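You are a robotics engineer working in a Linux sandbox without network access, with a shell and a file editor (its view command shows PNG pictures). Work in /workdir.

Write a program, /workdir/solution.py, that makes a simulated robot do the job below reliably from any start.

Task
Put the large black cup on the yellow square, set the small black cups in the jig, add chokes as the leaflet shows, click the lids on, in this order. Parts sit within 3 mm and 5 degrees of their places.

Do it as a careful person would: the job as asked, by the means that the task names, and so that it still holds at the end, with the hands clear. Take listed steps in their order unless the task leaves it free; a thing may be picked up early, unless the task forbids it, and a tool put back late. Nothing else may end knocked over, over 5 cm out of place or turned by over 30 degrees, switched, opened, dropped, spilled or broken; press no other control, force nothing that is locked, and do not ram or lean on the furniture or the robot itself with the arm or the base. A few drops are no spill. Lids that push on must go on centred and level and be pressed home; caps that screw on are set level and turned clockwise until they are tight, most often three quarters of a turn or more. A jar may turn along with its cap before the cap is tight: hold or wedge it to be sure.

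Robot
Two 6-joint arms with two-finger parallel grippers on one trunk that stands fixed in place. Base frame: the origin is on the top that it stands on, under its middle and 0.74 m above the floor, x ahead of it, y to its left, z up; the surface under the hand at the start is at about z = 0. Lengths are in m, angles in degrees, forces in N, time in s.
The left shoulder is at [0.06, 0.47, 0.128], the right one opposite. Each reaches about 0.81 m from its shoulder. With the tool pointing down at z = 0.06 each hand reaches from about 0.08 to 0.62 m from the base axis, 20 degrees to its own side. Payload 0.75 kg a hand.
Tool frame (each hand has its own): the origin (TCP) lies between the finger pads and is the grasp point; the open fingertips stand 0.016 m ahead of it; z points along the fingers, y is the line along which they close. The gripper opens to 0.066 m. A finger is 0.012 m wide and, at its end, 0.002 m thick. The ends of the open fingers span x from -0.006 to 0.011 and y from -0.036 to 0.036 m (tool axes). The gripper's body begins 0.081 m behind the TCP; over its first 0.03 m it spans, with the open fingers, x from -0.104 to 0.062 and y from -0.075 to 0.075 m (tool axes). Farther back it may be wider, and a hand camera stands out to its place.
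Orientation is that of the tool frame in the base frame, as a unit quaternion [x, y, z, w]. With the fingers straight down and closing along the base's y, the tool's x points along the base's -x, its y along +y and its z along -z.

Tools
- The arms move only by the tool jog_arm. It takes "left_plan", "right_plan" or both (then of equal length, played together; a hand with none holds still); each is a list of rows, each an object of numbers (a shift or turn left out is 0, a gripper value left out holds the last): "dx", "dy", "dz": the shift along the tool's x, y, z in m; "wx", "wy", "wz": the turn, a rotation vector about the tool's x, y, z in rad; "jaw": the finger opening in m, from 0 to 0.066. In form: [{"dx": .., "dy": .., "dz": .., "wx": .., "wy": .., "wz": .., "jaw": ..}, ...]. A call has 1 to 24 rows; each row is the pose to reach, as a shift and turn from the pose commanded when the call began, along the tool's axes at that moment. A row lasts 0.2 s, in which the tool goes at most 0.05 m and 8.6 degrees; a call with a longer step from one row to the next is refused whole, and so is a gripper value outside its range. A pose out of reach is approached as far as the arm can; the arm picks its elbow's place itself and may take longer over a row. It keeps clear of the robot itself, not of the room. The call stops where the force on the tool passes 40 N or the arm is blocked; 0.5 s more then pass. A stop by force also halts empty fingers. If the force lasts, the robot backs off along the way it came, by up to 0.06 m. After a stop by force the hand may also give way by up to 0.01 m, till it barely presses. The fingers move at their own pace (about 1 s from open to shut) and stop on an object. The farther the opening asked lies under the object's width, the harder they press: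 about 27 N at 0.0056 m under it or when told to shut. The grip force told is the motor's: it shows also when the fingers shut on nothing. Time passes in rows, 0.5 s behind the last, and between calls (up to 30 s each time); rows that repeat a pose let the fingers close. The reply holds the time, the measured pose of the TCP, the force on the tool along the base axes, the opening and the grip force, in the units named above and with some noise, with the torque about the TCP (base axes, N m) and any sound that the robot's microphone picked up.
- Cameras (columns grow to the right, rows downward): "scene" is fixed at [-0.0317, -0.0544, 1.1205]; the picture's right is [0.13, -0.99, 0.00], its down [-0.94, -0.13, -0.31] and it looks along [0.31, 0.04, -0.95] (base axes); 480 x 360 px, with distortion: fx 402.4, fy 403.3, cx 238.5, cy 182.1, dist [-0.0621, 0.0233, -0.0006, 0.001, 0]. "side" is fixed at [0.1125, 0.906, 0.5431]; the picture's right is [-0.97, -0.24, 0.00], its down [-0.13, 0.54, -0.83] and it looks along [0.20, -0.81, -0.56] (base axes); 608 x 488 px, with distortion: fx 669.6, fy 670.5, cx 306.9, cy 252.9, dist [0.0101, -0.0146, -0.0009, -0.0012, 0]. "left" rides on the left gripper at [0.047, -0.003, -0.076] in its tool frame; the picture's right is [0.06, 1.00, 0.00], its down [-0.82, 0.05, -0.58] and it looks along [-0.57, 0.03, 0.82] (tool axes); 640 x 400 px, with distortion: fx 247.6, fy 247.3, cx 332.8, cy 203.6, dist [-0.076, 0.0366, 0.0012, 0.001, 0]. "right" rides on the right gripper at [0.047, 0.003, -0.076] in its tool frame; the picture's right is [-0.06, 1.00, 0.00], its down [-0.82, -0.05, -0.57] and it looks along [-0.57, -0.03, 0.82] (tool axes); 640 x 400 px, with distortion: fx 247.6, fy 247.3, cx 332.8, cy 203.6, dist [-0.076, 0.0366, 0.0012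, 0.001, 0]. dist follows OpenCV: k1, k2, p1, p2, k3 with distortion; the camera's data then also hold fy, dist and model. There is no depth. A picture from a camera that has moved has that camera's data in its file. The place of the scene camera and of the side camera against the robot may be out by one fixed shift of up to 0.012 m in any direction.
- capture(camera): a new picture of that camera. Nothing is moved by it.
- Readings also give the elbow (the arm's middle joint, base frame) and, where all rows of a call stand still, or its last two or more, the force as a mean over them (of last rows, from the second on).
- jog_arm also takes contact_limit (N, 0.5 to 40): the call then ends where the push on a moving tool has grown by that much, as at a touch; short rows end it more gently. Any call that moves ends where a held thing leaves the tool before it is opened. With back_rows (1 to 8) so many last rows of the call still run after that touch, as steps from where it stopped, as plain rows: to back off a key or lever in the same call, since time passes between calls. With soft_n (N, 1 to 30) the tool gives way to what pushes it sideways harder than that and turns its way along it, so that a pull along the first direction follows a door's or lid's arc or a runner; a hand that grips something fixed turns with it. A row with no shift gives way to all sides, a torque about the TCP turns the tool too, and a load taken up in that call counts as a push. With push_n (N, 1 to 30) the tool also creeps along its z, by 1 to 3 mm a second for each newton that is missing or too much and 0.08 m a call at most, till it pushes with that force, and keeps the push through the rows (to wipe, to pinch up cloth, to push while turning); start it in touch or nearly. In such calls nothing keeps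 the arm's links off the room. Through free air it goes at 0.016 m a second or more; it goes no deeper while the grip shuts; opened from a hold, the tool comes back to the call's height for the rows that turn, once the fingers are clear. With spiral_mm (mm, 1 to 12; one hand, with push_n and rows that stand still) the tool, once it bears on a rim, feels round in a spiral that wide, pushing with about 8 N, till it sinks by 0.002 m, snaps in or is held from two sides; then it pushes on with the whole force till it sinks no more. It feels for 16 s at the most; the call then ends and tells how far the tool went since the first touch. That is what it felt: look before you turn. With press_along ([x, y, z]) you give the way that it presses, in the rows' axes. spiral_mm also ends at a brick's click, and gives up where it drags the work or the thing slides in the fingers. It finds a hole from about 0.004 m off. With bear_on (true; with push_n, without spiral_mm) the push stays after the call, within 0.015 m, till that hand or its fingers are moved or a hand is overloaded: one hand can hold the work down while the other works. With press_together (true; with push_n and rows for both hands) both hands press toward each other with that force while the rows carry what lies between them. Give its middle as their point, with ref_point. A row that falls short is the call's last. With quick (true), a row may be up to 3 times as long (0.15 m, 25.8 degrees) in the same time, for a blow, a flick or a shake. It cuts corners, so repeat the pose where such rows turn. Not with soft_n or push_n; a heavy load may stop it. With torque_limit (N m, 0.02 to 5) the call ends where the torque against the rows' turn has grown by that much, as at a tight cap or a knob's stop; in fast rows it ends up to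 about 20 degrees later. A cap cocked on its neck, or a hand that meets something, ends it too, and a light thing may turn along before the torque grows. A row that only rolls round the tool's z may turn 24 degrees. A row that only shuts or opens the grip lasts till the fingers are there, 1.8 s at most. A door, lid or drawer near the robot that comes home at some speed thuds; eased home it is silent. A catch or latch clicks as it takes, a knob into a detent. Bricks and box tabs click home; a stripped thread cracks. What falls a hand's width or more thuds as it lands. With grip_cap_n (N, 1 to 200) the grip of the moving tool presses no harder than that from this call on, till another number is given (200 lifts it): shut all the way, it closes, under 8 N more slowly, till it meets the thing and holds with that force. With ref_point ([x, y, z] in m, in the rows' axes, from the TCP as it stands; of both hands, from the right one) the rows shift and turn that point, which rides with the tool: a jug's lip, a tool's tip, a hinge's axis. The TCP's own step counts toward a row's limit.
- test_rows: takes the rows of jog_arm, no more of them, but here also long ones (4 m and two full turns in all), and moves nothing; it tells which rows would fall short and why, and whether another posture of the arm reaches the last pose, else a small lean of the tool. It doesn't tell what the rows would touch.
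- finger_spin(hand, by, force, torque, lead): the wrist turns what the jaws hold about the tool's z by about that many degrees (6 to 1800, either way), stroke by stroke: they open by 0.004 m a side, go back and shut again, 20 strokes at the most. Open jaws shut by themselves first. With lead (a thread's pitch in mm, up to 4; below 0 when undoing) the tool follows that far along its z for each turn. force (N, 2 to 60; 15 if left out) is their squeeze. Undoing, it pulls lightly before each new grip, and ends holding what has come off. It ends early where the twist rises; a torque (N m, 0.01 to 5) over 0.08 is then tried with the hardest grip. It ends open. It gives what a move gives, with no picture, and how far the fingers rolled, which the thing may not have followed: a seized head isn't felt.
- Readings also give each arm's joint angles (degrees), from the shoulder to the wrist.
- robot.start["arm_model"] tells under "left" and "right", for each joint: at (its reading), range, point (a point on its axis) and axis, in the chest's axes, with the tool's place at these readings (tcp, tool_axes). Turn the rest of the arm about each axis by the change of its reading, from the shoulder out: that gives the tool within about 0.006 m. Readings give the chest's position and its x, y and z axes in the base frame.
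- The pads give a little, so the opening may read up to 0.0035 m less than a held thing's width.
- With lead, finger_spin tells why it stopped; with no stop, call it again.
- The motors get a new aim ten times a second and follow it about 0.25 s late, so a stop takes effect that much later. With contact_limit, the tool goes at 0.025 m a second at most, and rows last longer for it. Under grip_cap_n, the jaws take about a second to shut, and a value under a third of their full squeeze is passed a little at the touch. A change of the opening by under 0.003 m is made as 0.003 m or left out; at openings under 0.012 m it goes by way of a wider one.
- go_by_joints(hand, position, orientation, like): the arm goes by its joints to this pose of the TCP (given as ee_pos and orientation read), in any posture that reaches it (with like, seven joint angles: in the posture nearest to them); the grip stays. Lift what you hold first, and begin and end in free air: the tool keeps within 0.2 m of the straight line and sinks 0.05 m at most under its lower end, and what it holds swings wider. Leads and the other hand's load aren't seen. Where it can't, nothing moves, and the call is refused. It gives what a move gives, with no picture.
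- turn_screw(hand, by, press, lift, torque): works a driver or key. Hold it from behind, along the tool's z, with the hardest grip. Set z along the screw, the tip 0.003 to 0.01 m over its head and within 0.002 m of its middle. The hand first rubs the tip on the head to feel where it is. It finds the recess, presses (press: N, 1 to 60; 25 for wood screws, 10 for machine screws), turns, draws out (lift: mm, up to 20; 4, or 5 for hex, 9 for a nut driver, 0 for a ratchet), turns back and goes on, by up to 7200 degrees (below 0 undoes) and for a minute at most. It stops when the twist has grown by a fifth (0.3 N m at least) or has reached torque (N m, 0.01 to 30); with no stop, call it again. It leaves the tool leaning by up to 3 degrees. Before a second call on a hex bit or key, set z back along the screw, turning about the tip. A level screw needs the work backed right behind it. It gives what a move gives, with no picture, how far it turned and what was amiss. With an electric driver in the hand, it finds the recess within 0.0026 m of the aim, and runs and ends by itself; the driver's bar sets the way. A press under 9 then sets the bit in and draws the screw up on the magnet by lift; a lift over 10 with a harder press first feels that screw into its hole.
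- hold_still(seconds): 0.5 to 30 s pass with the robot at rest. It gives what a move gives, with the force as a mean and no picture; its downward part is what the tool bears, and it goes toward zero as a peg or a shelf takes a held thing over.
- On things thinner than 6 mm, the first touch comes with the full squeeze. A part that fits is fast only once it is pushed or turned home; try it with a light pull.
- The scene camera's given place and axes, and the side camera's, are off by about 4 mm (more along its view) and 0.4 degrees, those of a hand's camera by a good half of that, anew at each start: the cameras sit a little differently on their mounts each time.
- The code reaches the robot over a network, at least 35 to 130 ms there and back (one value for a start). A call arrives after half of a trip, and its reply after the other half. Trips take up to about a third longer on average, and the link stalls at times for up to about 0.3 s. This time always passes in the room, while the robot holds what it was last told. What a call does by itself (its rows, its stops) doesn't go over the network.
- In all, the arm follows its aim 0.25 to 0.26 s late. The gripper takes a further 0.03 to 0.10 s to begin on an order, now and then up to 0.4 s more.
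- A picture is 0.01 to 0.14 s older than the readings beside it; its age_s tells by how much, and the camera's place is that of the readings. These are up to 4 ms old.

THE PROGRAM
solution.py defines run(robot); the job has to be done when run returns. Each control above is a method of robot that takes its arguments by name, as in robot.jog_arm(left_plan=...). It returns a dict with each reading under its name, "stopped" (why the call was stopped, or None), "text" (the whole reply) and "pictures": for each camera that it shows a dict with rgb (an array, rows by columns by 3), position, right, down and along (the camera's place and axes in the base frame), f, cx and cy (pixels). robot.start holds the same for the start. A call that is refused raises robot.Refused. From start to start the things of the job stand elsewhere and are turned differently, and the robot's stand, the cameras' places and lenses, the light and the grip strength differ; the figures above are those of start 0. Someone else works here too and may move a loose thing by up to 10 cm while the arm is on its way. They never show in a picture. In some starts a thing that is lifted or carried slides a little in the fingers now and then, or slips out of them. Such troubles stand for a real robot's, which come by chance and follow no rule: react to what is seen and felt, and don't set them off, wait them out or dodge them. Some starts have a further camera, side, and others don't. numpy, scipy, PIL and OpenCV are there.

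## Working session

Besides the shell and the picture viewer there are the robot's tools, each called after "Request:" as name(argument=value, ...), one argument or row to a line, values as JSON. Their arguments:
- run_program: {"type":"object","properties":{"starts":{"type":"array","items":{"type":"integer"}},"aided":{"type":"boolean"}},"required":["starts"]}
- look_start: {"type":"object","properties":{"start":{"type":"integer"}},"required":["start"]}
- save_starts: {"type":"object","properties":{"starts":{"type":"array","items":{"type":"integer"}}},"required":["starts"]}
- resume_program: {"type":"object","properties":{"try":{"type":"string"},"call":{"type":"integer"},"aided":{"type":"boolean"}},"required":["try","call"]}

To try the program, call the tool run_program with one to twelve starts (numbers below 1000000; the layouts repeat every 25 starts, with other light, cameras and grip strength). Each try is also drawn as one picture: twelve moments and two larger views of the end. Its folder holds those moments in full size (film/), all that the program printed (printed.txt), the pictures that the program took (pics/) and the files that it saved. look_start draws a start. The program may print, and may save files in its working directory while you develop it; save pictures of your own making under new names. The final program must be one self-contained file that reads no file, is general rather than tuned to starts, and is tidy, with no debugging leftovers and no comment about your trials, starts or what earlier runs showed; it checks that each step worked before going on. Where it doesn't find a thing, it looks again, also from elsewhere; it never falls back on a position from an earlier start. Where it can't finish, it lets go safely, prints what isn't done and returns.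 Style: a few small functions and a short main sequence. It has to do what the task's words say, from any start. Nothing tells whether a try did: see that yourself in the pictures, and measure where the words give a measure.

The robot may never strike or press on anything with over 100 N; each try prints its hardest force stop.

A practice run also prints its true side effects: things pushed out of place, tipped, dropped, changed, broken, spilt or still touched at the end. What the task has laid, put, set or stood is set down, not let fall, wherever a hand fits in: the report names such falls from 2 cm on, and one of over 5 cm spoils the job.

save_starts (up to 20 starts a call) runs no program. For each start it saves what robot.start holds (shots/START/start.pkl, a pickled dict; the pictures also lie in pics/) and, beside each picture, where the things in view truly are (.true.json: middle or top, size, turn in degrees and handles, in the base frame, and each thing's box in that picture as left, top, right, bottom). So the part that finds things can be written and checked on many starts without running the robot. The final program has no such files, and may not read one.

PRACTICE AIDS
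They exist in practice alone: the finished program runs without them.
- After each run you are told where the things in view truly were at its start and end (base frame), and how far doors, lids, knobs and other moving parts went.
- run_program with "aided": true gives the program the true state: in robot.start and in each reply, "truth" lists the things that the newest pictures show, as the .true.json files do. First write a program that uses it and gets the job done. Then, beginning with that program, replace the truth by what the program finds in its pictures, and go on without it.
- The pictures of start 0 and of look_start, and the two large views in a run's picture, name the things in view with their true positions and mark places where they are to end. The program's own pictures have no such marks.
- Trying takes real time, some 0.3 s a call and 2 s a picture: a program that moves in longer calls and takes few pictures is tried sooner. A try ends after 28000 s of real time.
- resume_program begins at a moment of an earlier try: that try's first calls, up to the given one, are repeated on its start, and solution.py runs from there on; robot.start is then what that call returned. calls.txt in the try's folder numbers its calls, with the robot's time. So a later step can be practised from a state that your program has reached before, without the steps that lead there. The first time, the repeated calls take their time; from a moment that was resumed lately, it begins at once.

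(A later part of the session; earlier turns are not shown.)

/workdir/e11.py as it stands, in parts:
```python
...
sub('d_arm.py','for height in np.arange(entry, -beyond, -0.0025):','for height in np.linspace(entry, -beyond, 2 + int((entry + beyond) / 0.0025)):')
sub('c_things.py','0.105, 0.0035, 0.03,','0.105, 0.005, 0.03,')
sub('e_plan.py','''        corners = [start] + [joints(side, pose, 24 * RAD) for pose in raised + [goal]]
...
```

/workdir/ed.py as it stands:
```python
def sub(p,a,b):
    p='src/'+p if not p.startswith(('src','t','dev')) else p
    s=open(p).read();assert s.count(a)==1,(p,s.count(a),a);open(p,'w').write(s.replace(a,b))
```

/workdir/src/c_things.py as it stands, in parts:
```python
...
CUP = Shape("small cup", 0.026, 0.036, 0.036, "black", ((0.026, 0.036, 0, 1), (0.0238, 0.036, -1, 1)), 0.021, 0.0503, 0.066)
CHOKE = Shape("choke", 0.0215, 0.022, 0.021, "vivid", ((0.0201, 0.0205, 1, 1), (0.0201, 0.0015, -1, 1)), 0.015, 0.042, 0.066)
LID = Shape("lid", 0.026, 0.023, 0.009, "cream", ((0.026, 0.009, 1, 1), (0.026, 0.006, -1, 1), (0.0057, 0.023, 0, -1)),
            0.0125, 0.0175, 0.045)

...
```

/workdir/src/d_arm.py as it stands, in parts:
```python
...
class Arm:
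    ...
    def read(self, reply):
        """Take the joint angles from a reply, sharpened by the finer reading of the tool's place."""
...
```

```bash
cd /workdir; cat src/e_plan.py src/f_cell.py
```

```text
# ---------------------------------------------------------------- planning

# The hand as balls (x, y, z, radius) in the tool frame; obstacles as upright cylinders (x, y, radius, top).
FINGER_BALLS = np.array([(0.005, 0.001, 0.012, 0.005), (0.004, 0.003, -0.002, 0.009), (0.002, 0.008, -0.025, 0.016),
                         (0, 0.012, -0.055, 0.024)])
BODY_BALLS = np.array([(0, 0.055, -0.095, 0.028), (0, -0.055, -0.095, 0.028), (0, 0, -0.105, 0.045), (0.048, 0, -0.085, 0.022),
                       (-0.078, 0, -0.115, 0.037), (0, 0, -0.2, 0.05)])
ROBOT_FEET = [(0, 0, 0.05, 0.1), (0, 0, 0.025, 0.25)] + [(x, y, radius, top) for x, y, _ in SHOULDER.values()
                                                        for radius, top in ((0.105, 0.006), (0.065, 0.16))]
WALL_X, WALL_Y = 0.76, -0.7
KEEP_OUT = 0.125        # the robot keeps its hand about so far from the middle of that arm's foot


def clearance(side, q, jaw, obstacles, cargo=np.zeros((0, 4))):
    """The least gap between the hand, with what it carries, and the obstacles."""
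    finger = FINGER_BALLS + (0, jaw / 2, 0, 0)
    balls = np.vstack([finger, finger * (1, -1, 1, 1), BODY_BALLS, cargo])
    middles = apply(forward(side, q), balls[:, :3])
    beside = np.linalg.norm(middles[:, None, :2] - obstacles[:, :2], axis=2) - obstacles[:, 2]
    above = middles[:, 2:] - obstacles[:, 3]
    gaps = np.hypot(beside.clip(0), above.clip(0)) + np.maximum(beside, above).clip(None, 0)
    gaps = np.minimum(gaps.min(1), np.minimum(WALL_X - middles[:, 0], middles[:, 1] - WALL_Y)) - balls[:, 3]
    own = (np.linalg.norm(middles - (*SHOULDER[side][:2], 0.03), axis=1) - KEEP_OUT - balls[:, 3])[:len(balls) - len(cargo)].min()
    return min(gaps.min(), max(own, 0.007 + 0.65 * own))


def crowding(gap):
    return np.inf if gap < 0.004 else (max(0.02 - gap, 0) / 0.008)**2


def strain(q):
    """How awkward a posture is; infinite beyond what the joints do well."""
    waist, lean, bend, roll, pitch, spin = q / RAD
    if lean > 68 or not 22 < bend < 160 or abs(roll) > 100 or not 14 < pitch < 120 or abs(spin) > 160:
        return np.inf
    return (max(55 - bend, 0) / 22)**2 + (max(30 - pitch, 0) / 12)**2 + 0.4 * (spin / 90)**4 + 0.3 * (spin / 90)**2 + 0.3 * (roll / 60)**2


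def best_turn(arm, place, hold, shape, obstacles):
    """The cost and the tool pose of the best way round to hold a part at a place; hold is the tool in the part's frame."""
    best = np.inf, None
    for yaw in bearing(arm.side, place) + np.arange(-165, 180, 15) * RAD:
        tool = frame(at=place[:3, 3]) @ turn("z", yaw) @ hold
        postures = [joints(arm.side, shift(z=rise) @ tool) for rise in (0, 0.035)]
        cost = max(map(strain, postures)) + sum(1.5 for q in arm.tried if abs(q - postures[0]).max() < 20 * RAD)
        if cost < best[0]:
            cost += crowding(min(clearance(arm.side, q, shape.wide, obstacles) for q in postures))
            best = min(best, (cost, tool), key=lambda option: option[0])
    return best


@dataclass
class Move:
    """How one arm takes a part and sets it down: the tool poses at both ends."""
    cost: float
    arm: Arm = None
    take: np.ndarray = None
    leave: np.ndarray = None


def plan_move(arms, shape, start, goal, obstacles):
    """The easiest move of an upright part from one place to another."""
    best = Move(np.inf)
    tilts = (0, 10, 20, 30, 40, 48, 55, 60) if shape.aside else (0, 8, -8, 15, -15, 22, -22, 29, 35)
    for arm, tilt, aside in product(arms, tilts, {shape.aside, -shape.aside}):
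        lead = shape.aside and (shape.height - shape.tips) * np.tan(tilt * RAD) * 0.6
        hold = shift(lead, aside, shape.tips + 0.005 * abs(np.sin(tilt * RAD))) @ facing(0, tilt * RAD) @ frame(at=-TIPS)
        cost, tools = (tilt / 18)**2, []
        for place in (start, goal):
            if cost < best.cost:
                more, tool = best_turn(arm, place, hold, shape, obstacles)
                cost, tools = cost + more, tools + [tool]
        if cost < best.cost:
            best = Move(cost, arm, *tools)
    return best


def plan_path(side, start, goal, jaw, obstacles, cargo):
    """Joint angles from start to a tool pose: up, across and down, no higher than keeps it clear."""
    ends, options = (forward(side, start), goal), []
    for rise, pull in product((0, 0.02, 0.04, 0.07, 0.1, 0.14, 0.18), (0, 0.08)):
        top = max(end[2, 3] for end in ends) + rise
        raised = [shift(-pull * np.cos(bearing(side, end)), -pull * np.sin(bearing(side, end)), top - end[2, 3]) @ end
                  for end in ends]
        corners = np.array([start] + [joints(side, pose, 24 * RAD) for pose in raised + [goal]])
        corners[1:3, 4] = corners[1:3, 4].clip(None, 115 * RAD)
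        path = np.vstack([np.linspace(one, other, 2 + int(abs(other - one).max() / (2.5 * RAD)))
                          for one, other in zip(corners, corners[1:])])
        gaps = np.array([clearance(side, q, jaw, obstacles, cargo) for q in path])
        gap = gaps.min() + max(0.02 - min(gaps[0], gaps[-1]), 0)
        options.append((crowding(gap) + 10 * rise + 10 * pull, path))
        if gap > 0.02:
            break
    cost, path = min(options, key=lambda option: option[0])
    if np.isinf(cost):
        raise Trouble(f"no clear way for the {side} arm")
    return path


# ---------------------------------------------------------------- the work cell

# Views for an arm to calibrate on: turn toward the middle, tilt, camera height, roll.
JIG_VIEWS = ((20, 10, 0.2, 0), (-10, 25, 0.24, 0), (-20, 5, 0.27, 10), (50, 35, 0.18, 0), (60, 15, 0.18, -10),
             (110, 25, 0.2, 0), (70, 10, 0.3, 0))
# Places for an arm to search from: turn toward the middle, distance from the shoulder.
LOOKOUTS = ((65, 0.42), (0, 0.3), (35, 0.42), (95, 0.36), (70, 0.24), (35, 0.24), (-20, 0.24))


def inward(arm):
    return -1 if arm.side == "left" else 1


def lookout(arm, angle, radius):
    x, y, _ = SHOULDER[arm.side]
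    return shift(x, y) @ turn("z", inward(arm) * angle * RAD) @ shift(radius, 0, 0.25) @ facing(0, 12 * RAD)


def eye_on(arm, place, height, tool):
    """The tool pose, turned like tool, whose camera looks at a place from this height, clear of the fingers."""
    ray = tool[:3, :3] @ (-0.27, 0, 0.96)
    return frame(tool[:3, :3], place[:3, 3] + ray * height / ray[2] - tool[:3, :3] @ arm.mount[:3, 3])


class Cell:
    """The arms, and what is known of the things on the table."""

    def __init__(self, robot):
        self.robot = robot
        self.arms = [Arm(robot, side) for side in SHOULDER]
        self.scene_pose = camera_pose(robot.start["pictures"]["scene"])
        self.jig = self.square = self.leaflet = None
        self.loose = []                                 # parts on the table
        self.stacks = {colour: [] for colour in HUES}   # parts in each nest
        self.ghosts = []                                # parts that a close look did not confirm

    def obstacles(self, *but):
        """Cylinders round everything but the parts and nests named."""
        found = ROBOT_FEET + [(*part.pose[:2, 3], part.shape.radius, part.pose[2, 3] + part.shape.height)
                              for part in self.loose if part not in but]
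        if self.leaflet is not None:
            face = apply(self.leaflet @ shift(0.022), leaflet_face(np.linspace(-0.92, 0.92, 14), np.linspace(0, 0.9, 7)))
            found += [(x, y, 0.025, z + 0.03) for x, y, z in face]
        for colour, stack in self.stacks.items():
            if self.jig and colour not in but:
                top = max([PLATE_TOP + NEST_HEIGHT] + [part.pose[2, 3] + part.shape.height for part in stack])
                found.append((*self.jig.nest(colour)[:2, 3], CUP.radius if stack else NEST_RADIUS, top))
        return np.array(found)

    def nearest_arm(self, place):
        return min(self.arms, key=lambda arm: np.linalg.norm(SHOULDER[arm.side] - place[:3, 3]))

    def travel(self, arm, goal, jaw=None):
        """Bring a hand to a pose by a clear way, with the other arm parked."""
        for other in self.arms:
            if other is not arm and apart(other.pose, lookout(other, 0, 0.24)) > 0.1:
                self.park(other)
        self.swing(arm, goal, jaw)

    def swing(self, arm, goal, jaw=None):
        cargo = np.zeros((0, 4))
        if arm.held:
            shape = arm.held.shape
            rims = apply(arm.grip, np.vstack([circle(shape.radius, z, 12) for z in (0, shape.face)]))
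            cargo = np.c_[rims, np.zeros(len(rims))]
        arm.run(plan_path(arm.side, arm.q, goal, max(arm.width, jaw or 0), self.obstacles(), cargo), jaw=jaw)

    def park(self, arm):
        self.swing(arm, lookout(arm, 0, 0.24))

    def look_at(self, arm, place, height):
        """A view of a place from a hand's camera, as steep as the arm allows."""
        obstacles, options = self.obstacles(), []
        for aside, tilt in product(np.arange(-60, 61, 20), np.arange(0, 61, 10)):
            tool = eye_on(arm, place, height, facing(bearing(arm.side, place) + aside * RAD, tilt * RAD))
            q = joints(arm.side, tool)
            options.append((strain(q) + crowding(clearance(arm.side, q, 0.066, obstacles) - 0.015) + (tilt / 25)**2, tool))
        self.travel(arm, min(options, key=lambda option: option[0])[1], 0.066)
        return arm.look()

    def scene(self):
        reply = self.robot.capture(camera="scene")
        view = View(reply["pictures"]["scene"], self.scene_pose, [box for arm in self.arms for box in arm.outlines()])
        record("scene", self.arms[0], view, hidden=[box for arm in self.arms for box in arm.outlines()], truth=reply.get("truth"))  #D
        return view

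    def sweep(self):
        """Ever more views of the table: from the scene camera, then from place to place with each hand."""
        yield self.scene()
        for (angle, radius), arm in product(LOOKOUTS, self.arms):
            self.travel(arm, lookout(arm, angle, radius), 0.066)
            yield self.scene()
            yield arm.look()

    def find_fixtures(self):
        """Find the jig and the leaflet roughly."""
        for view in self.sweep():
            self.jig = self.jig or Jig.find(view)
            score, pose = spot_leaflet(view)
            note("leaflet", score, mm(pose[:3, 3]), deg(untwist(pose)[5]))  #D
            if self.leaflet is None and score > 0.55:
                self.leaflet = pose
            if self.jig and self.leaflet is not None:
                return
        raise Trouble("the jig or the leaflet is not to be seen")

    def calibrate(self):
        """Show each hand's camera the jig from several sides, then fit the arms and the scene camera to it."""
        sightings = []
        for arm, (yaw, tilt, height, roll) in product(self.arms, JIG_VIEWS):
            tool = facing(inward(arm) * yaw * RAD, tilt * RAD) @ turn("x", -inward(arm) * roll * RAD)
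            tool = eye_on(arm, self.jig.pose, height, tool)
            q = joints(arm.side, tool)
            if strain(q) < np.inf and clearance(arm.side, q, 0.066, self.obstacles()) > 0.04:
                self.travel(arm, tool, 0.066)
                view = arm.look()
                self.jig.slide(view, 60)
                edges = self.jig.fit(view, [0.02] * 3 + [0.1] * 3, (10, 6, 4, 3, 2))[1]
                note(arm.side, yaw, len(edges[0]))  #D
                if len(edges[0]) > 100:
                    sightings.append((arm, arm.reading, view, edges))
        miss = calibrate(self.arms, self.jig, sightings)
        note("calibrated", miss, mm(self.jig.pose[:3, 3]), [(deg(a.offset), mm(a.mount[:3, 3])) for a in self.arms])  #D
        if miss > 0.6 or any(sum(seen[0] is arm for seen in sightings) < 3 for arm in self.arms):
            raise Trouble("the arms could not be calibrated on the jig")
        self.park(self.arms[1])
        view = self.scene()
        self.jig.slide(view, 12)
        self.scene_pose = view.pose
        score, pose = spot_leaflet(view)
        if score > 0.55:
            self.leaflet = pose

    def free(self, places, gap):
        """Which places are so far from all obstacles and from the jig's plate."""
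        obstacles = self.obstacles()
        beside = np.linalg.norm(places[:, None, :2] - obstacles[:, :2], axis=2) - obstacles[:, 2]
        return (beside.min(1) > gap) & (abs(apply(inv(self.jig.pose), places)[:, :2]).max(1) > PLATE_HALF + gap)

    def missing(self, shape, colour=""):
        """How many parts of this kind are not accounted for."""
        known = self.loose + sum(self.stacks.values(), [])
        return (4 if shape in (CUP, LID) else 1) - sum((part.shape, part.colour) == (shape, colour) for part in known)

    def plausible(self, view, part):
        """Whether a spot may be a missing part, and not a known thing, a picture on the leaflet or a corner of the square."""
        leaflet = cv2.convexHull(view.pixels(apply(self.leaflet, leaflet_face((-1, 0, 1), (0, 0.5, 1)))).astype(np.float32))
        on_leaflet = cv2.pointPolygonTest(leaflet, view.pixels(apply(part.pose, (0, 0, part.shape.face))).tolist(), False) > 0
        on_square = self.square is not None and abs((inv(self.square) @ part.pose)[:2, 3]).max() < SQUARE_HALF
        ghosts = sum(ghost.shape is part.shape and apart(ghost.pose, part.pose) < 0.02 for ghost in self.ghosts)
        return (self.missing(part.shape, part.colour) > 0 and self.free(part.pose[None, :3, 3], 0.45 * part.shape.radius)[0]
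                and not (on_leaflet or ghosts > 1 or (on_square and part.colour == "yellow")))

    def notice(self, view):
        """Add the square and the parts that the view shows and that are missing."""
        if self.square is None:
            score, pose = spot_square(view)
            note("square", round(score, 2), mm(pose[:2, 3]))  #D
            self.square = pose if score > 0.6 else None
        eye = view.pose[:3, 3]
        places = TABLE[(np.linalg.norm(TABLE - eye, axis=1) < 1.9 * eye[2]) & np.isfinite(sample(view.grey, view.pixels(TABLE)))]
        for shape in (LARGE_CUP, CUP, CHOKE, LID):
            for spot in shape.spots(view, places, 0.5):
                part = Part(shape, spot, view.colour_name(apply(spot, shape.top())) if shape is CHOKE else "")
                if self.plausible(view, part):
                    pose, share = shape.fit(view, spot, ON_TABLE)
                    note("noticed" if share > shape.sure else "rejected", part, round(share, 2), mm(pose[:2, 3]))  #D
                    if share > shape.sure:
                        part.pose = frame(at=(*pose[:2, 3], 0))
                        self.loose.append(part)

    def take_stock(self):
        """Search until every part and the square are accounted for, or all lookouts are tried."""
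        kinds = [(LARGE_CUP, ""), (CUP, ""), (LID, "")] + [(CHOKE, colour) for colour in HUES]
        views = self.sweep()
        while self.square is None or any(self.missing(*kind) > 0 for kind in kinds):
            view = next(views, None)
            if view is None:
                self.ghosts = []
                return
            self.notice(view)
```

```bash
cd /workdir; cat src/g_steps.py src/z_debug.py; cat ev.sh
```

```text
# ---------------------------------------------------------------- handling

# Heights of a part's foot over the jig's plate: where it enters, where the fingers bring it, how much higher will do, where it ends.
SEATS = {CUP: (0.0113, 0.0, 0.003, 0.0), CHOKE: (0.036, 0.023, 0.007, 0.004), LID: (0.036, 0.031, 0.0035, 0.03)}


def upright(pose):
    return frame(at=pose[:3, 3]) @ turn("z", np.arctan2(pose[1, 0], pose[0, 0]))


def locate(cell, part, view, within):
    """Measure where a loose part stands. If it has gone, forget it, note what the view shows instead and raise Trouble."""
    shape, steps = part.shape, np.arange(-within, within + 1e-6, 0.002)
    guesses = [part.pose] + shape.spots(view, part.pose[:3, 3] + grid(steps, steps), 0.3, 0.4)[:1]
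    pose, share = max((shape.fit(view, guess, ON_TABLE) for guess in guesses), key=lambda fit: fit[1])
    log_fit("locate", part, pose, share)  #D
    if share < 0.8 * shape.sure or (part.colour and part.colour != view.colour_name(apply(pose, shape.top()))):
        cell.loose.remove(part)
        cell.ghosts.append(part)
        cell.notice(view)
        raise Trouble(f"the {part} is not where it was")
    part.pose = frame(at=pose[:3, 3])


def check_grip(arm, view):
    """Make sure that the part is in the fingers, and measure it anew if it has slid in them."""
    shape, doubt = arm.held.shape, in_hand(arm.grip)
    if not arm.holds():
        raise Trouble(f"the {arm.held} is not in the fingers")
    kept = shape.fit(view, arm.pose @ arm.grip, 0.03 * doubt)[1]
    pose, share = shape.fit(view, arm.pose @ arm.grip, doubt)
    log_fit("grip", arm.held, pose if share > max(kept + 0.2, 0.55) else arm.pose @ arm.grip, share, f"kept {kept:.2f}", "SLID" * (share > max(kept + 0.2, 0.55)), mm(untwist(inv(arm.pose @ arm.grip) @ pose)[:3]), deg(untwist(inv(arm.pose @ arm.grip) @ pose)[3:5]))  #D
    if share > max(kept + 0.2, 0.55):
        arm.grip = inv(arm.pose) @ pose


def pick(cell, arm, part, hold):
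    """Come down on a part in stages, looking each time, and grip it; hold is the tool's pose in the part's frame."""
    shape, over = part.shape, part.shape.height - part.shape.tips
    arm.tried.append(joints(arm.side, part.pose @ hold))
    cell.travel(arm, shift(z=over + 0.06) @ part.pose @ hold, shape.wide)
    for rise, within in ((over + 0.014, 0.03), (0, 0.006)):
        locate(cell, part, arm.look(), within)
        arm.glide(shift(z=rise) @ part.pose @ hold)
    if shape is not LARGE_CUP:
        locate(cell, part, arm.look(), 0.004)
    log_err("pre0", arm, part.pose @ hold)  #D
    if arm.settle(apply(part.pose @ hold, TIPS)) > 0.004:
        raise Trouble(f"the fingers do not get to the {part}")
    log_err("pre", arm, part.pose @ hold)  #D
    cell.loose.remove(part)
    arm.held, arm.grip = part, inv(arm.pose) @ part.pose
    arm.set_jaw(0.0)
    if not arm.holds():
        raise Trouble(f"the fingers missed the {part}")
    if shape is LARGE_CUP:
        arm.grip = inv(hold)
        arm.grip[1, 3] *= 0.93      # held by its rim, its foot swings toward the fingers
    else:
        pose, share = shape.fit(arm.look(), arm.pose @ arm.grip, GRIPPED)
        log_fit("first", part, pose, share, mm(untwist(inv(arm.pose @ arm.grip) @ pose)[:3]), "in tool", mm((inv(arm.pose) @ pose)[:3, 3]))  #D
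        if share > 0.4:
            arm.grip = inv(arm.pose) @ pose
    arm.glide(shift(z=0.02) @ arm.pose)


def bring(cell, arm, goal, entry, refit):
    """Carry the held part to just over its goal, which refit(view) measures anew; gives that goal."""
    cell.travel(arm, shift(z=entry + 0.03) @ goal @ inv(arm.grip))
    for _ in range(3):
        view, grip = arm.look(), arm.grip
        check_grip(arm, view)
        goal = refit(view)
        note("  line up", mm((arm.pose @ arm.grip - goal)[:3, 3]))  #D
        if arm.grip is grip and (arm.pose @ grip)[2, 3] < goal[2, 3] + entry + 0.018:
            break
        hover = arm.reach(joints(arm.side, goal @ inv(arm.grip)), arm.grip[:3, 3], goal[:3, 3] + (0, 0, entry + 0.01))
        arm.run([arm.q, hover], 0.01)
    return goal


def let_go(arm):
    """Open the fingers and rise clear of the part."""
    part = arm.held
    part.pose = upright(arm.pose @ arm.grip)
    arm.ease()
    arm.set_jaw(part.shape.span + 0.014)
    arm.held = None
    if arm.width < part.shape.span + 0.009: note("WEDGED", arm.width)  #D
    arm.glide(shift(z=part.shape.height - part.shape.tips + 0.025) @ arm.pose, 0.01)


def set_down(cell, arm, goal):
    """Stand the held part on the table."""
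    part = arm.held
    entry = 0.002 + 0.08 * part.shape.aside
    bring(cell, arm, goal, entry, lambda view: goal)
    arm.lower(goal[:3, 3], entry, 0.02)
    let_go(arm)
    part.pose = frame(at=(*part.pose[:2, 3], 0))
    cell.loose.append(part)


def carry(cell, part, move):
    """Move a part from one place on the table to another."""
    hold = inv(part.pose) @ move.take
    pick(cell, move.arm, part, hold)
    set_down(cell, move.arm, move.leave @ inv(hold))


def local_nest(cell, view, colour):
    """A nest's pose as this view shows it."""
    pose, edges = cell.jig.fit(view, (0.003, 0.003, 0.002, 0.005, 0.005, 0.008), (8, 5, 3, 2))
    note("  jig", len(edges[0]), mm((cell.jig.nest(colour, pose) - cell.jig.nest(colour))[:3, 3]))  #D
    return cell.jig.nest(colour, pose if len(edges[0]) > 25 else None)


def click(arm):
    """Press the held lid ever harder until it snaps home."""
    q, arm.heard = arm.q, ""
    for force in range(9, 43, 3):
        arm.press(q, force)
        note("  press", force, mm((arm.pose - forward(arm.side, q))[:3, 3]), arm.reply.get(arm.side + "_mean force"), arm.heard)  #D
        if "snap" in arm.heard:
            return True
    return False


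def seated(cell, view, part, colour):
    """Whether the view shows the part in the middle of a nest, level and all the way down."""
    nest = local_nest(cell, view, colour) @ shift(z=SEATS[part.shape][3])
    pose, share = part.shape.fit(view, nest, IN_NEST)
    off = untwist(inv(nest) @ pose)
    log_fit("seated", part, pose, share, mm(off[:3]), deg(off[3:5]))  #D
    return share > 0.4 and np.linalg.norm(off[:2]) < 0.006 and off[2] < 0.004 and np.linalg.norm(off[3:5]) < 5 * RAD


def insert(cell, arm, colour, tool):
    """Put the held part into a nest; the tool pose tells which way round."""
    part = arm.held
    entry, rest, slack, end = SEATS[part.shape]
    seat = inv(cell.jig.nest(colour)) @ upright(tool @ arm.grip)
    seat[:3, 3] = 0, 0, rest
    for _ in range(2):
        goal = bring(cell, arm, cell.jig.nest(colour) @ seat, entry - rest, lambda view: local_nest(cell, view, colour) @ seat)
        arm.heard = ""
        beyond = 0.005
        if part.shape is CHOKE:     # the fingertips would stick in the cup's mouth, so they stop over its rim
            beyond = rest + apply(inv(arm.grip), TIP_CORNERS)[:, 2].min() - CUP.height - 0.0015
        arm.lower(goal[:3, 3], entry - rest, beyond, slack)
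        check_grip(arm, arm.look())
        off = untwist(inv(goal) @ arm.pose @ arm.grip)
        note("  down", mm(off[:3]), deg(off[3:5]))  #D
        if off[2] < slack and (part.shape is not LID or "snap" in arm.heard or click(arm)):
            break
        arm.glide(shift(z=entry - off[2] - rest + 0.015) @ arm.pose)
    else:
        raise Trouble(f"the {part} does not go into the {colour} nest")
    let_go(arm)
    part.pose = cell.jig.nest(colour) @ shift(z=end)
    cell.stacks[colour].append(part)
    if not (seated(cell, arm.look(), part, colour) or seated(cell, cell.look_at(arm, part.pose, 0.17), part, colour)):
        cell.stacks[colour].remove(part)
        raise Trouble(f"the {part} is not seated in the {colour} nest")


def free_spots(cell, shape, near):
    """Clear places on the table that both arms reach well, the best first."""
    places = TABLE[::3][cell.free(TABLE[::3], shape.radius + 0.04) & (TABLE[::3, 0] > shape.radius)]
    reach = np.max([np.linalg.norm(places[:, :2] - shoulder[:2], axis=1) for shoulder in SHOULDER.values()], 0)
    order = np.argsort(reach + 0.2 * np.linalg.norm(places - near[:3, 3], axis=1))
    return [frame(at=place) for place in places[order[:400:20]]]


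def relay(cell, part, move, goal, obstacles):
    """Where a move is hard, bring the part to a clear place from which it is easier; tells whether it did."""
    for spot in free_spots(cell, part.shape, part.pose) if move.cost > HARD else ():
        first = plan_move(cell.arms, part.shape, part.pose, spot, obstacles)
        if first.cost + 2 < move.cost and first.cost + plan_move(cell.arms, part.shape, spot, goal, obstacles).cost + 2 < move.cost:
            log_move(part, first, "RELAY")  #D
            carry(cell, part, first)
            return True
    if move.arm is None:
        raise Trouble(f"the {part} is out of reach")
    return False


def recover(cell, arm):
    """Lift a hand clear; put back what it still holds, or look for what it has lost."""
    lost = arm.held if arm.held and not arm.holds() else None
    if lost:
        arm.set_jaw(lost.shape.wide)
        arm.held = None
    if arm.pose[2, 3] < 0.16:
        arm.ease()
        arm.glide(shift(z=0.05) @ arm.pose)
    arm.fix_aim()
    if lost:
        cell.notice(cell.look_at(arm, frame(at=(*(arm.pose @ arm.grip)[:2, 3], lost.shape.height)), 0.2))
    elif arm.held:
        spots = free_spots(cell, arm.held.shape, arm.pose)
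        tool = min((best_turn(arm, spot, inv(arm.grip), arm.held.shape, cell.obstacles()) for spot in spots),
                   key=lambda option: option[0])[1]
        if tool is None:
            raise Trouble(f"there is no room for the {arm.held}")
        set_down(cell, arm, upright(tool @ arm.grip))
    arm.upset = False


# ---------------------------------------------------------------- the job

HARD = 4        # the cost above which a move may be better made in two


def measure_large_cup(cell, arm, cup):
    """The way from the large cup to the middle of the square; both from one picture, once they are close."""
    view = cell.look_at(arm, cell.square, 0.36)
    square, edges = fit_square(view, cell.square, (0.01, 0.01, 0.002, 0.003, 0.003, 0.1), (12, 8, 5, 3, 2))
    LOG[-1]["square"] = square  #D
    note("  square", len(edges[0]), mm(square[:3, 3]))  #D
    if len(edges[0]) < 30:
        cell.square = None
        raise Trouble("the yellow square is not where it seemed")
    cell.square = frame(at=(*square[:2, 3], 0)) @ turn("z", untwist(square)[5])
    if apart(cup.pose, square) > 0.04:
        view = cell.look_at(arm, cup.pose @ shift(z=LARGE_CUP.height), 0.22)
    locate(cell, cup, view, 0.04)
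    note("large cup off", mm((square - cup.pose)[:2, 3]))  #D
    return (square - cup.pose)[:2, 3]


def place_large_cup(cell, tolerance):
    """One go at the large cup; true once it stands in the middle of the square.

    It hangs askew from its rim, so it is set down anew by one and the same grip, allowing for how far off it landed.
    """
    cell.take_stock()
    cup = next((part for part in cell.loose if part.shape is LARGE_CUP), None)
    if cup is None or cell.square is None:
        raise Trouble("the large cup or its square is not to be seen")
    arm = cell.nearest_arm(cell.square)
    way = measure_large_cup(cell, arm, cup)
    move = plan_move([arm], LARGE_CUP, cup.pose, cell.square, cell.obstacles(cup))
    if np.linalg.norm(way) > 0.04 or move.arm is None:
        if not relay(cell, cup, move, cell.square, cell.obstacles(cup)):
            log_move(cup, move)  #D
            carry(cell, cup, move)
        return False
    hold, goal = inv(cup.pose) @ move.take, cup.pose
    for go in range(5):
        if np.linalg.norm(way) < tolerance + 0.0002 * go:
            return True
        goal = shift(*way * (1 if go < 2 else 0.6)) @ goal
        pick(cell, arm, cup, hold)
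        set_down(cell, arm, goal)
        way = measure_large_cup(cell, arm, cup)
    return False


def search_nest(cell, shape, colour):
    """A part that is not on the table may have dropped into its nest; true if it is home there. A lid is taken up again."""
    part = Part(shape, cell.jig.nest(colour) @ shift(z=SEATS[shape][3]), colour if shape is CHOKE else "")
    view = cell.look_at(cell.nearest_arm(part.pose), part.pose, 0.17)
    if shape is LID and shape.spots(view, part.pose[None, :3, 3], 0.3):
        cell.loose.append(Part(LID, part.pose @ shift(z=0.003)))
    elif shape is not LID and seated(cell, view, part, colour):
        cell.stacks[colour].append(part)
        return True
    raise Trouble(f"no {shape.name} for the {colour} nest is on the table")


def fill_nest(cell, shape, colour):
    """One go at the next part for a nest; true once it is in."""
    cell.take_stock()
    parts = [part for part in cell.loose if part.shape is shape and part.colour in ("", colour)]
    if not parts:
        return search_nest(cell, shape, colour)
    goal = cell.jig.nest(colour) @ shift(z=SEATS[shape][1])
    move, part = min(((plan_move(cell.arms, shape, part.pose, goal, cell.obstacles(part, colour)), part) for part in parts),
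                     key=lambda option: option[0].cost)
    if relay(cell, part, move, goal, cell.obstacles(part, colour)):
        return False
    log_move(part, move, colour)  #D
    pick(cell, move.arm, part, inv(part.pose) @ move.take)
    insert(cell, move.arm, colour, move.leave)
    return True


def clear_hands(cell):
    for arm in cell.arms:
        cell.park(arm)
    return True


def get_bearings(cell):
    """Find the jig and calibrate the arms on it."""
    clear_hands(cell)
    cell.find_fixtures()
    cell.calibrate()
    return True


def persist(cell, step, *details):
    """Repeat a step, getting clear after any trouble, until it tells that it is done; false if it never does."""
    for arm in cell.arms:
        arm.tried = []
    for _ in range(8):
        try:
            for arm in sorted(cell.arms, key=lambda arm: arm.held is not None):
                if arm.upset:
                    recover(cell, arm)
            if step(cell, *details):
                return True
        except (Trouble, cell.robot.Refused) as why:
            print("Trouble:", why)
            note("TROUBLE", why)  #D
            for arm in cell.arms:
                arm.upset = True
    return False


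def hardest_first(cell, shape):
    """The nests, those farthest from the parts of this shape first."""
    places = [part.pose[:3, 3] for part in cell.loose if part.shape is shape] or [np.zeros(3)]
    return sorted(cell.jig.nests, key=lambda colour: -apart(cell.jig.nest(colour), frame(at=np.mean(places, 0))))


def job(cell):
    """Do the steps in their order, as far as they succeed; gives what is left undone."""
    if not (persist(cell, get_bearings) and persist(cell, place_large_cup, 0.0014)):
        return "the large cup on its square, and all that follows"
    for shape in (CUP, CHOKE, LID):
        for colour in hardest_first(cell, shape):
            if not persist(cell, fill_nest, shape, colour):
                return f"the {shape.name} for the {colour} nest, and all that follows"
    if not persist(cell, place_large_cup, 0.004):
        return "the large cup, which has left the middle of its square"
    return None


def run(robot):
    cell = Cell(robot)
    try:  #D
        undone = job(cell)  #D
        persist(cell, clear_hands)  #D
        print(f"Not done: {undone}." if undone else "Done.")  #D
        return  #D
    finally:  #D
        finish(cell)  #D
    undone = job(cell)
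    persist(cell, clear_hands)
    print(f"Not done: {undone}." if undone else "Done.")


import pickle as _pk, time as _time
np.set_printoptions(precision=4, suppress=True, linewidth=170)
LOG = []
def note(*a):
    with open('notes.txt', 'a') as f: print(f"[{len(LOG)-1}]", *a, file=f)
def record(kind, arm, view=None, **kw):
    e = dict(kind=kind, side=arm.side, reading=arm.reading.copy(), aim=None if arm.aim is None else arm.aim.copy(), offset=arm.offset.copy(), mount=arm.mount.copy(), way=arm.way.copy(), width=arm.width,
             grip=None if arm.held is None else arm.grip.copy(), reply={k: v for k, v in arm.reply.items() if k not in ('pictures', 'arm_model', 'truth', 'text')}, **kw)
    if view is not None:
        e['pic'] = {k: v for k, v in view.picture.items() if k != 'rgb'}; e['pose'] = view.pose.copy(); e['png'] = cv2.imencode('.png', view.picture['rgb'])[1].tobytes()
    LOG.append(e)
    if kind == 'jog' and arm.reply.get('heard'): note('heard', arm.reply['heard'])
def mm(v): return np.round(np.asarray(v) * 1000, 1)
def deg(v): return np.round(np.degrees(v), 1)
NAMES = {'large cup': 'large black cup', 'small cup': 'small black cup', 'lid': 'cream lid'}
def log_fit(what, part, pose, share, *more):
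    e = LOG[-1]; e.setdefault('fits', []).append((what, part.shape.name, part.colour, pose.copy(), share))
    name = NAMES.get(part.shape.name, f'{part.colour} choke'); c = apply(pose, (0, 0, part.shape.height / 2))
    ts = [t for t in e.get('truth') or [] if t['name'] == name]; tr = ''
    if ts:
        t = min(ts, key=lambda t: np.linalg.norm(c - t['centre'])); tr = f"| vs truth {mm(c - t['centre'])} tilt {t.get('tilt')}"
    note(' ', what, part, mm(pose[:3, 3]), f'{share:.2f}', *more, tr)
def log_err(what, arm, goal): note(' ', what, mm(untwist(inv(goal) @ arm.pose)[:3]))
def log_move(part, move, *more):
    note('MOVE', part, *more, move.arm.side, f'cost {move.cost:.1f} tilt {np.degrees(np.arccos(-move.take[2, 2])):.0f}', deg(joints(move.arm.side, move.take)).round(), deg(joints(move.arm.side, move.leave)).round())
def finish(cell):
    _pk.dump(LOG, open('log.pkl', 'wb'))
    note('cpu', round(_time.process_time()), 'clock', cell.arms[0].reply['clock'])
#!/bin/sh
# summary of runs
for d in runs/$1_*; do echo "== $d: $(tail -1 $d/notes.txt) | cupoff $(grep 'cup off' $d/notes.txt | sed -E 's/.*off//; s/ +/ /g' | tr -d '\n') | snaps $(grep 'press.*snap' $d/notes.txt | awk '{print $3}' | tr '\n' ' ')"
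grep -E "TROUBLE|SLID|SHORT|RELAY|refused" $d/notes.txt | sed -E 's/ +/ /g' | cut -c1-170 | head -${2:-8}; grep heard $d/notes.txt | grep -v snap | head -4; done
```

```bash
cd /workdir; cat t36.py; python - <<'E'
import glob,re
for d in sorted(glob.glob('runs/02[45]_*')):
    L=open(d+'/notes.txt').read().split('\n')
    cur=None;buf=[]
    for l in L:
        if 'MOVE' in l: cur=l;buf=[]
        buf.append(l)
        if ' down ' in l and cur and 'choke' in cur:
            z=float(re.findall(r'\[([^\]]*)\]',l)[1].split()[2])
            st=[b for b in buf if ' step ' in b]
            h=float(st[-1].split()[2]); 
            if z-h>3:
                print(d,cur); print('\n'.join(buf[-12:]))
E
```

```text
from dev import *
import re
R=[]
for d in sorted(sum((glob.glob(f'runs/{a}_*') for a in sys.argv[1:]),[])):
    L=load(d);N=open(d+'/notes.txt').read().split('\n');jz=None;plate=None;shape=None
    for k,l in enumerate(N):
        if 'calibrated' in l: plate=float(re.findall(r'\[([^\]]*)\]',l)[1].split()[2])
        if 'MOVE' in l: shape='choke' if 'choke' in l else None;tilt=int(l.split('tilt ')[1].split()[0])
        if '  jig ' in l: jz=float(re.findall(r'\[([^\]]*)\]',l)[1].split()[2])
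        if ' down ' in l and shape:
            i=int(l[1:l.index(']')]);e=L[i];T=tool(e)
            low=S.apply(T,S.TIPS+np.array([[-.006,0,0],[.006,0,0]]))[:,2].min()*1e3-plate-jz-36
            lag=[float(re.findall(r'\[([^\]]*)\]',m)[1].split()[2])-float(m.split('step')[1].split()[0]) for m in N[k-12:k] if 'step' in m]
            tz=[t['centre'][2] for t in e['truth'] if 'choke' in t['name'] and np.hypot(*(t['centre'][:2]-T[:2,3]))<.035]
            R.append((tilt,low,lag[-1],lag[-4],e['width']*1e3,(tz or [np.nan])[0]*1e3-23,L[i+2]['width']*1e3))
R=np.array(R)
for t in np.unique(R[:,0]):
    r=R[R[:,0]==t];print('tilt',t,len(r),'low',np.percentile(r[:,1],[0,10,50,90,100]).round(1),'lag',np.percentile(r[:,2],[0,50,100]).round(1),'early lag',np.percentile(r[:,3],[0,50,100]).round(1),'drop',np.nanpercentile(r[:,5],[0,50,100]).round(1),'drop-low',np.nanpercentile(r[:,5]-r[:,1],[0,50,90,100]).round(1))
print(R[R[:,6]<50].round(1));print(R[R[:,4]<41.6].round(1))
runs/024_start20 [296] MOVE green choke green right cost 0.0 tilt 0 [78. 47. 64. -0. 69.  0.] [59. 24. 96.  0. 60. -0.]
[311]     step 21.0 [-0.2  1.  19.7]
[312]     step 18.0 [ 0.1 -0.2 17.3]
[313]     step 15.0 [ 0.4  0.6 15.2]
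[314]     step 12.5 [ 0.7 -0.2 11.2]
[315]     step 10.0 [ 1.1 -0.   9.2]
[316]     step 7.5 [-0.1 -1.4  5.7]
[317]     step 5.0 [-0.1 -1.5  2.9]
[318]     step 2.5 [0.5 1.2 2.8]
[319]     step -0.0 [ 1.  -0.2  0.9]
[320]     step -2.5 [ 1.3 -0.3  0.7]
[321]   grip green choke [ 255.1 -145.6   30. ] 0.57 kept 0.55  [ 0.   0.2 -0. ] [ 0.9 -0.2] | vs truth [ 2.1 -0.6 -1. ] tilt 0
[321]   down [1.3 0.2 0.7] [-0.2  0.1]
runs/024_start20 [325] MOVE red choke red left cost 1.2 tilt 15 [-58.   7. 126.   0.  32.   0.] [-62.  55.  44.   0.  66.  -0.]
[346]     step 18.0 [ 1.1  0.1 16.9]
[347]     step 18.0 [ 0.5  0.5 17.6]
[348]     step 15.0 [-0.  -0.8 16.7]
[349]     step 12.5 [-0.4 -0.2 11.7]
[350]     step 10.0 [-0.3  0.2  9.6]
[351]     step 7.5 [ 0.6 -0.9  9.7]
[352]     step 5.0 [-0.9  1.8  4.2]
[353]     step 2.5 [ 0.  -0.9  2.3]
[354]     step -0.0 [ 0.  -0.5  2. ]
[355]     step -2.5 [ 0.1 -0.5  1.5]
[356]   grip red choke [344.7 -56.5  30.3] 0.75 kept 0.73  [-0.6  1.1  1. ] [4.2 2.6] | vs truth [ 3.7 -1.5 -0.7] tilt 0
[356]   down [ 0.2 -0.5  1.5] [ 0.3 -0. ]
runs/024_start22 [390] MOVE red choke red left cost 1.0 tilt 15 [-41.  32.  90.  -0.  43.   0.] [-62.  54.  47.   0.  64.   0.]
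[409]     step 18.0 [ 0.3 -1.6 19.5]
[410]     step 18.0 [ 0.5  0.  18.9]
[411]     step 15.0 [ 1.4 -1.5 19.1]
[412]     step 12.5 [ 0.7 -0.4 14.7]
[413]     step 10.0 [-0.6  2.3 10.5]
[414]     step 7.5 [ 0.6 -0.6  9.6]
[415]     step 5.0 [-0.2  0.5  4.4]
[416]     step 2.5 [-0.9  1.3  1.8]
[417]     step -0.0 [ 0.2 -0.5  1.7]
[418]     step -2.5 [ 0.9 -0.8  1. ]
[419]   grip red choke [335.9 -56.6  30.5] 0.77 kept 0.68  [-0.5  0.4  0.5] [0.6 0.7] | vs truth [-5.1 -1.6 -1.5] tilt 0
[419]   down [ 1.2 -0.4  1. ] [-0.1 -0.1]
runs/024_start25 [261] MOVE red choke red left cost 2.0 tilt 15 [ -2.  -2. 136.  -0.  61.  -0.] [-66.  52.  50.  15.  76.  95.]
[280]     step 18.0 [-0.7 -0.6 18.2]
[281]     step 18.0 [-0.8 -0.5 18.1]
[282]     step 18.0 [-0.1  0.4 18.5]
[283]     step 15.0 [ 0.9 -0.7 18.6]
[284]     step 12.5 [ 0.1 -0.1 15.8]
[285]     step 10.0 [ 0.5 -1.2 15.3]
[286]     step 7.5 [ 1.  -3.  14.9]
[287]     step 5.0 [ 0.1 -1.2 10.8]
[288]     step 2.5 [ 0.3 -0.   8.2]
[289]     step -0.0 [ 0.8 -1.6  5.9]
[290]   grip red choke [336.4  -4.8  35.2] 0.61 kept 0.55  [-0.3  0.1  2.5] [0.  0.7] | vs truth [-4.9  1.3 -1.8] tilt 2
[290]   down [-0.3  1.8  5.9] [1.  1.1]
runs/024_start26 [293] MOVE green choke green left cost 0.0 tilt 0 [-18.  -4. 137.   0.  48.  -0.] [-68.  45.  61.  -0.  74.   0.]
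[313]     step 18.0 [ 0.7 -1.7 19.7]
[314]     step 18.0 [ 0.3  0.2 18.9]
[315]     step 15.0 [ 0.2  0.1 14.3]
[316]     step 12.5 [ 0.3  0.4 11.2]
[317]     step 10.0 [ 0.3 -0.5  9.3]
[318]     step 7.5 [ 0.3 -0.6  7.3]
[319]     step 5.0 [ 0.6 -1.4  5.2]
[320]     step 2.5 [-0.8  0.5  1.6]
[321]     step -0.0 [-0.4 -0.9  1.5]
[322]     step -2.5 [ 0.  -1.2  1.3]
[323]   grip green choke [252.5   4.5  31.1] 0.60 kept 0.65  [ 2.9 -0.9 -2.9] [-1.6 -5. ] | vs truth [ 1.5  0.5 -0.9] tilt 1
[323]   down [ 0.9 -0.7  1.3] [ 0.4 -0.2]
runs/024_start26 [357] MOVE yellow choke yellow left cost 0.0 tilt 0 [-53.  17. 112.  -0.  51.   0.] [-63.  30.  85.  -0.  64.   0.]
[375]     step 18.0 [-1.1  1.7 16.4]
[376]     step 18.0 [ 0.2 -0.5 16.3]
[377]     step 15.0 [ 0.2 -0.3 15.8]
[378]     step 12.5 [-0.6 -0.4 13.1]
[379]     step 10.0 [-0.6  0.1 10.5]
[380]     step 7.5 [-0.3 -0.8  8.5]
[381]     step 5.0 [-0.3 -0.1  6. ]
[382]     step 2.5 [-0.1 -0.6  3.1]
[383]     step -0.0 [ 0.2 -0.3  1.4]
[384]     step -2.5 [ 0.6 -0.7  1.2]
[385]   grip yellow choke [253.7  95.   30.5] 0.76 kept 0.71  [-0.6  0.4  0.9] [1.8 1.5] | vs truth [ 2.6  0.1 -1.5] tilt 1
[385]   down [ 0.7 -0.6  1.2] [-0.2 -0.7]
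runs/024_start27 [224] MOVE blue choke blue left cost 0.9 tilt 15 [-25.   8. 125.  -0.  32.   0.] [-61.  52.  49.  -0.  64.   0.]
[243]     step 18.0 [ 0.4 -1.3 20.3]
[244]     step 18.0 [-0.3 -0.1 19.5]
[245]     step 15.0 [ 0.1 -1.1 19.3]
[246]     step 12.5 [-0.4  1.6 13.6]
[247]     step 10.0 [ 0.1 -0.5 12. ]
[248]     step 7.5 [-0.7  0.6  7.7]
[249]     step 5.0 [-0.  -0.7  6.7]
[250]     step 2.5 [-0.4 -0.2  4.5]
[251]     step -0.0 [ 0.2 -0.6  2.3]
[252]     step -2.5 [ 0.1 -0.4  1.1]
[253]   grip blue choke [342.  -46.9  30.5] 0.62 kept 0.48  [ 1.2 -0.4 -1. ] [1.  1.9] | vs truth [ 1.  -2.9 -1.5] tilt 1
[253]   down [ 0.3 -0.2  1.1] [-0.2 -0.3]
runs/024_start29 [309] MOVE red choke red left cost 0.0 tilt 0 [-67.   3. 130.  -0.  48.   0.] [-56.  47.  58.   0.  75.  -0.]
[327]     step 18.0 [-1.1  0.7 16.4]
[328]     step 18.0 [-0.5  0.6 16.7]
[329]     step 15.0 [ 0.4  0.1 14.6]
[330]     step 12.5 [-0.5  0.  10.2]
[331]     step 10.0 [-0.5  0.1  9.9]
[332]     step 7.5 [-0.1  0.2  7.1]
[333]     step 5.0 [ 0.3 -0.8  6.1]
[334]     step 2.5 [-0.4  0.7  2.8]
[335]     step -0.0 [0.  0.1 1.2]
[336]     step -2.5 [ 1.9 -1.4  1. ]
[337]   grip red choke [344.6  44.8  30.4] 0.70 kept 0.67  [-0.1  0.1 -0.2] [1.2 0.5] | vs truth [ 1.6  0.9 -0.6] tilt 1
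[337]   down [ 1.6 -1.7  1. ] [-0.6 -0. ]
runs/024_start30 [287] MOVE green choke green left cost 0.2 tilt 8 [-83.  14. 116.  -0.  42.   0.] [-70.  49.  54.   0.  69.  -0.]
[302]     step 21.0 [-0.3 -0.1 21. ]
[303]     step 18.0 [ 0.3 -0.2 17.9]
[304]     step 15.0 [ 0.9 -1.9 18.3]
[305]     step 12.5 [-0.1  1.3 11.7]
[306]     step 10.0 [ 0.2 -1.  10.9]
[307]     step 7.5 [0.  0.4 7.8]
[308]     step 5.0 [ 0.2 -0.3  4.8]
[309]     step 2.5 [ 0.4 -1.3  4.1]
[310]     step -0.0 [ 0.6 -0.7  2.3]
[311]     step -2.5 [ 0.8 -1.2  0.8]
[312]   grip green choke [251.3 -46.2  30.7] 0.69 kept 0.67  [-0.1  0.1  0. ] [0.6 0.1] | vs truth [ 0.2 -1.2 -1.3] tilt 0
[312]   down [ 0.5 -1.3  0.8] [-0.4 -0.2]
runs/024_start30 [346] MOVE yellow choke yellow left cost 0.0 tilt 0 [ -0.   6. 127.  -0.  48.   0.] [-66.  38.  73.  -0.  69.   0.]
[365]     step 18.0 [ 0.3  2.  16.2]
[366]     step 18.0 [-0.3  0.3 16.5]
[367]     step 15.0 [ 0.5 -0.7 15.1]
[368]     step 12.5 [-0.7  1.1 11.8]
[369]     step 10.0 [-0.2  0.4  9.1]
[370]     step 7.5 [-0.1 -0.1  7.9]
[371]     step 5.0 [ 0.9 -1.4  6.8]
[372]     step 2.5 [ 0.2 -0.1  3. ]
[373]     step -0.0 [-0.1  0.2  1.1]
[374]     step -2.5 [-0.  -0.1  1. ]
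[375]   grip yellow choke [250.   45.1  30.4] 0.78 kept 0.79  [ 0.1 -0.1 -0.4] [-0.   0.8] | vs truth [-1.   0.1 -0.6] tilt 0
[375]   down [ 0.1 -0.1  1. ] [-0.2  0.1]
runs/025_start20 [310] MOVE yellow choke yellow left cost 1.0 tilt 15 [-20.  -5. 139.   9.  32. -26.] [-70.  46.  60.  -0.  59.   0.]
[331]     step 16.0 [ 1.1 -2.5 18.2]
[332]     step 16.0 [ 0.1  1.2 15.3]
[333]     step 16.0 [ 0.5 -0.4 15.8]
[334]     step 16.0 [ 0.5 -0.5 15.7]
[335]     step 13.0 [-0.5  0.2 12.6]
[336]     step 10.7 [-0.1 -0.4 11.4]
[337]     step 8.4 [ 0.3 -1.4  9.8]
[338]     step 6.1 [ 0.9 -1.   8.5]
[339]     step 3.8 [ 0.5 -1.5  7.2]
[340]     step 1.5 [ 0.5 -2.1  5.8]
[341]   grip yellow choke [255.1 -56.7  37.1] 0.87 kept 0.84  [-0.8  0.1  0.5] [0.1 3.1] | vs truth [ 4.   0.5 -0.9] tilt 1
[341]   down [ 2.1 -0.3  5.8] [-0.2 -0.7]
runs/025_start38 [288] MOVE yellow choke yellow left cost 0.4 tilt 8 [-30.  19. 110.   0.  43.  -0.] [-69.  51.  50.   0.  71.   0.]
[303]   line up [-0.2  1.2 19.8]
[305]     step 19.0 [-0.4  0.8 19.7]
[306]     step 16.0 [-0.2  0.1 16.1]
[307]     step 13.0 [ 0.4 -1.8 15.4]
[308]     step 10.8 [-0.7  0.9 11.3]
[309]     step 8.6 [ 0.2 -1.1 11. ]
[310]     step 6.4 [ 0.3 -1.4  9.9]
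[311]     step 4.2 [ 0.4 -1.8  7.2]
[312]     step 2.0 [ 0.5 -1.7  5.9]
[313]     step -0.2 [ 0.7 -1.9  5. ]
[314]   grip yellow choke [256.8 -54.7  36.5] 0.92 kept 0.84  [-1.2  0.5  1.2] [2.3 4. ] | vs truth [ 5.8  1.5 -0.5] tilt 1
[314]   down [ 1.7 -1.   5. ] [-0.7 -0.9]
```

```bash
cd /workdir; rm -rf src4; cp -r src src4; python - <<'E'
from ed import sub
sub('c_things.py','(0.0201, 0.0015, -1, 1)), 0.015, 0.042, 0.066)','(0.0201, 0.0015, -1, 1)), 0.0105, 0.042, 0.066)')
sub('c_things.py','            0.0125, 0.0175, 0.045)','            0.012, 0.0175, 0.045)')
sub('g_steps.py','CHOKE: (0.036, 0.023, 0.007, 0.004)','CHOKE: (0.036, 0.027, 0.0055, 0.004)')
E
./build.sh; python -c "import solution"; cat t31.py | head -40
```

```text
from dev import *
from stats import truth
import time
S.note=lambda *a:None
class R: pass
def kind(n): return 'choke' if 'choke' in n else {'large black cup':'large cup','small black cup':'small cup','cream lid':'lid'}.get(n)
def cell_of(s):
    r=R();r.start=st=pickle.load(open(f'shots/{s}/start.pkl','rb'));T=truth(s);c=S.Cell(r)
    sq=[t for t in T if t['name']=='yellow square'][0]['top'];c.square=S.shift(sq[0],sq[1])
    c.jig=S.Jig(S.shift(.296,sq[1]+.33,.0085),{k:np.array([x,y,0])*.045 for k,(x,y) in {'red':(1,1),'blue':(1,-1),'yellow':(-1,1),'green':(-1,-1)}.items()})
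    p=st['pictures']['scene'];v0=S.View(p,S.camera_pose(p));c.jig.slide(v0,12);c.leaflet=S.spot_leaflet(v0)[1]
    for t in T:
        k=kind(t['name'])
        if k: c.loose.append(S.Part(SH[k],S.shift(*t['centre'][:2]),t['name'].split()[0] if k=='choke' else ''))
    return c
def own(side,tool,jaw):
    f=S.FINGER_BALLS+(0,jaw/2,0,0);B=np.vstack([f,f*(1,-1,1,1),S.BODY_BALLS])
    return (np.linalg.norm(S.apply(tool,B[:,:3])-(*S.SHOULDER[side][:2],.03),axis=1)-.125-B[:,3]).min()
def show(s,part,m,tag=''):
    if m.arm is None: print(s,part,'NONE');return
    g=own(m.arm.side,m.take,part.shape.wide)
    if m.cost>2.5 or tag or g<.015: print(s,tag,part,m.arm.side,f'cost {m.cost:.1f} tilt {np.degrees(np.arccos(-m.take[2,2])):.0f} own {g*1000:.0f}',S.mm(part.pose[:2,3]),S.deg(S.joints(m.arm.side,m.take)).round(),S.deg(S.joints(m.arm.side,m.leave)).round())
if __name__=='__main__':
  def carry(cell,part,move):
    show(s,part,move,'RELAY');part.pose=S.frame(at=(*(move.leave@S.inv(move.take)@part.pose)[:2,3],0))
  S.carry=carry;S.log_move=lambda *a:None
  for s in map(int,sys.argv[1:]) if sys.argv[1:] else range(25):
    c=cell_of(s);print(s,len(c.loose))
    cup=[p for p in c.loose if p.shape is S.LARGE_CUP][0]
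    for _ in range(3):
        m=S.plan_move([c.arms[1]],S.LARGE_CUP,cup.pose,c.square,c.obstacles(cup))
        if not S.relay(c,cup,m,c.square,c.obstacles(cup)): break
    show(s,cup,m);cup.pose=c.square
    for shape in (S.CUP,S.CHOKE,S.LID):
        for colour in S.hardest_first(c,shape):
            for _ in range(3):
                parts=[p for p in c.loose if p.shape is shape and p.colour in('',colour)]
                if not parts: break
                goal=c.jig.nest(colour)@S.shift(z=S.SEATS[shape][1])
                m,part=min(((S.plan_move(c.arms,shape,p.pose,goal,c.obstacles(p,colour)),p) for p in parts),key=lambda o:o[0].cost)
```

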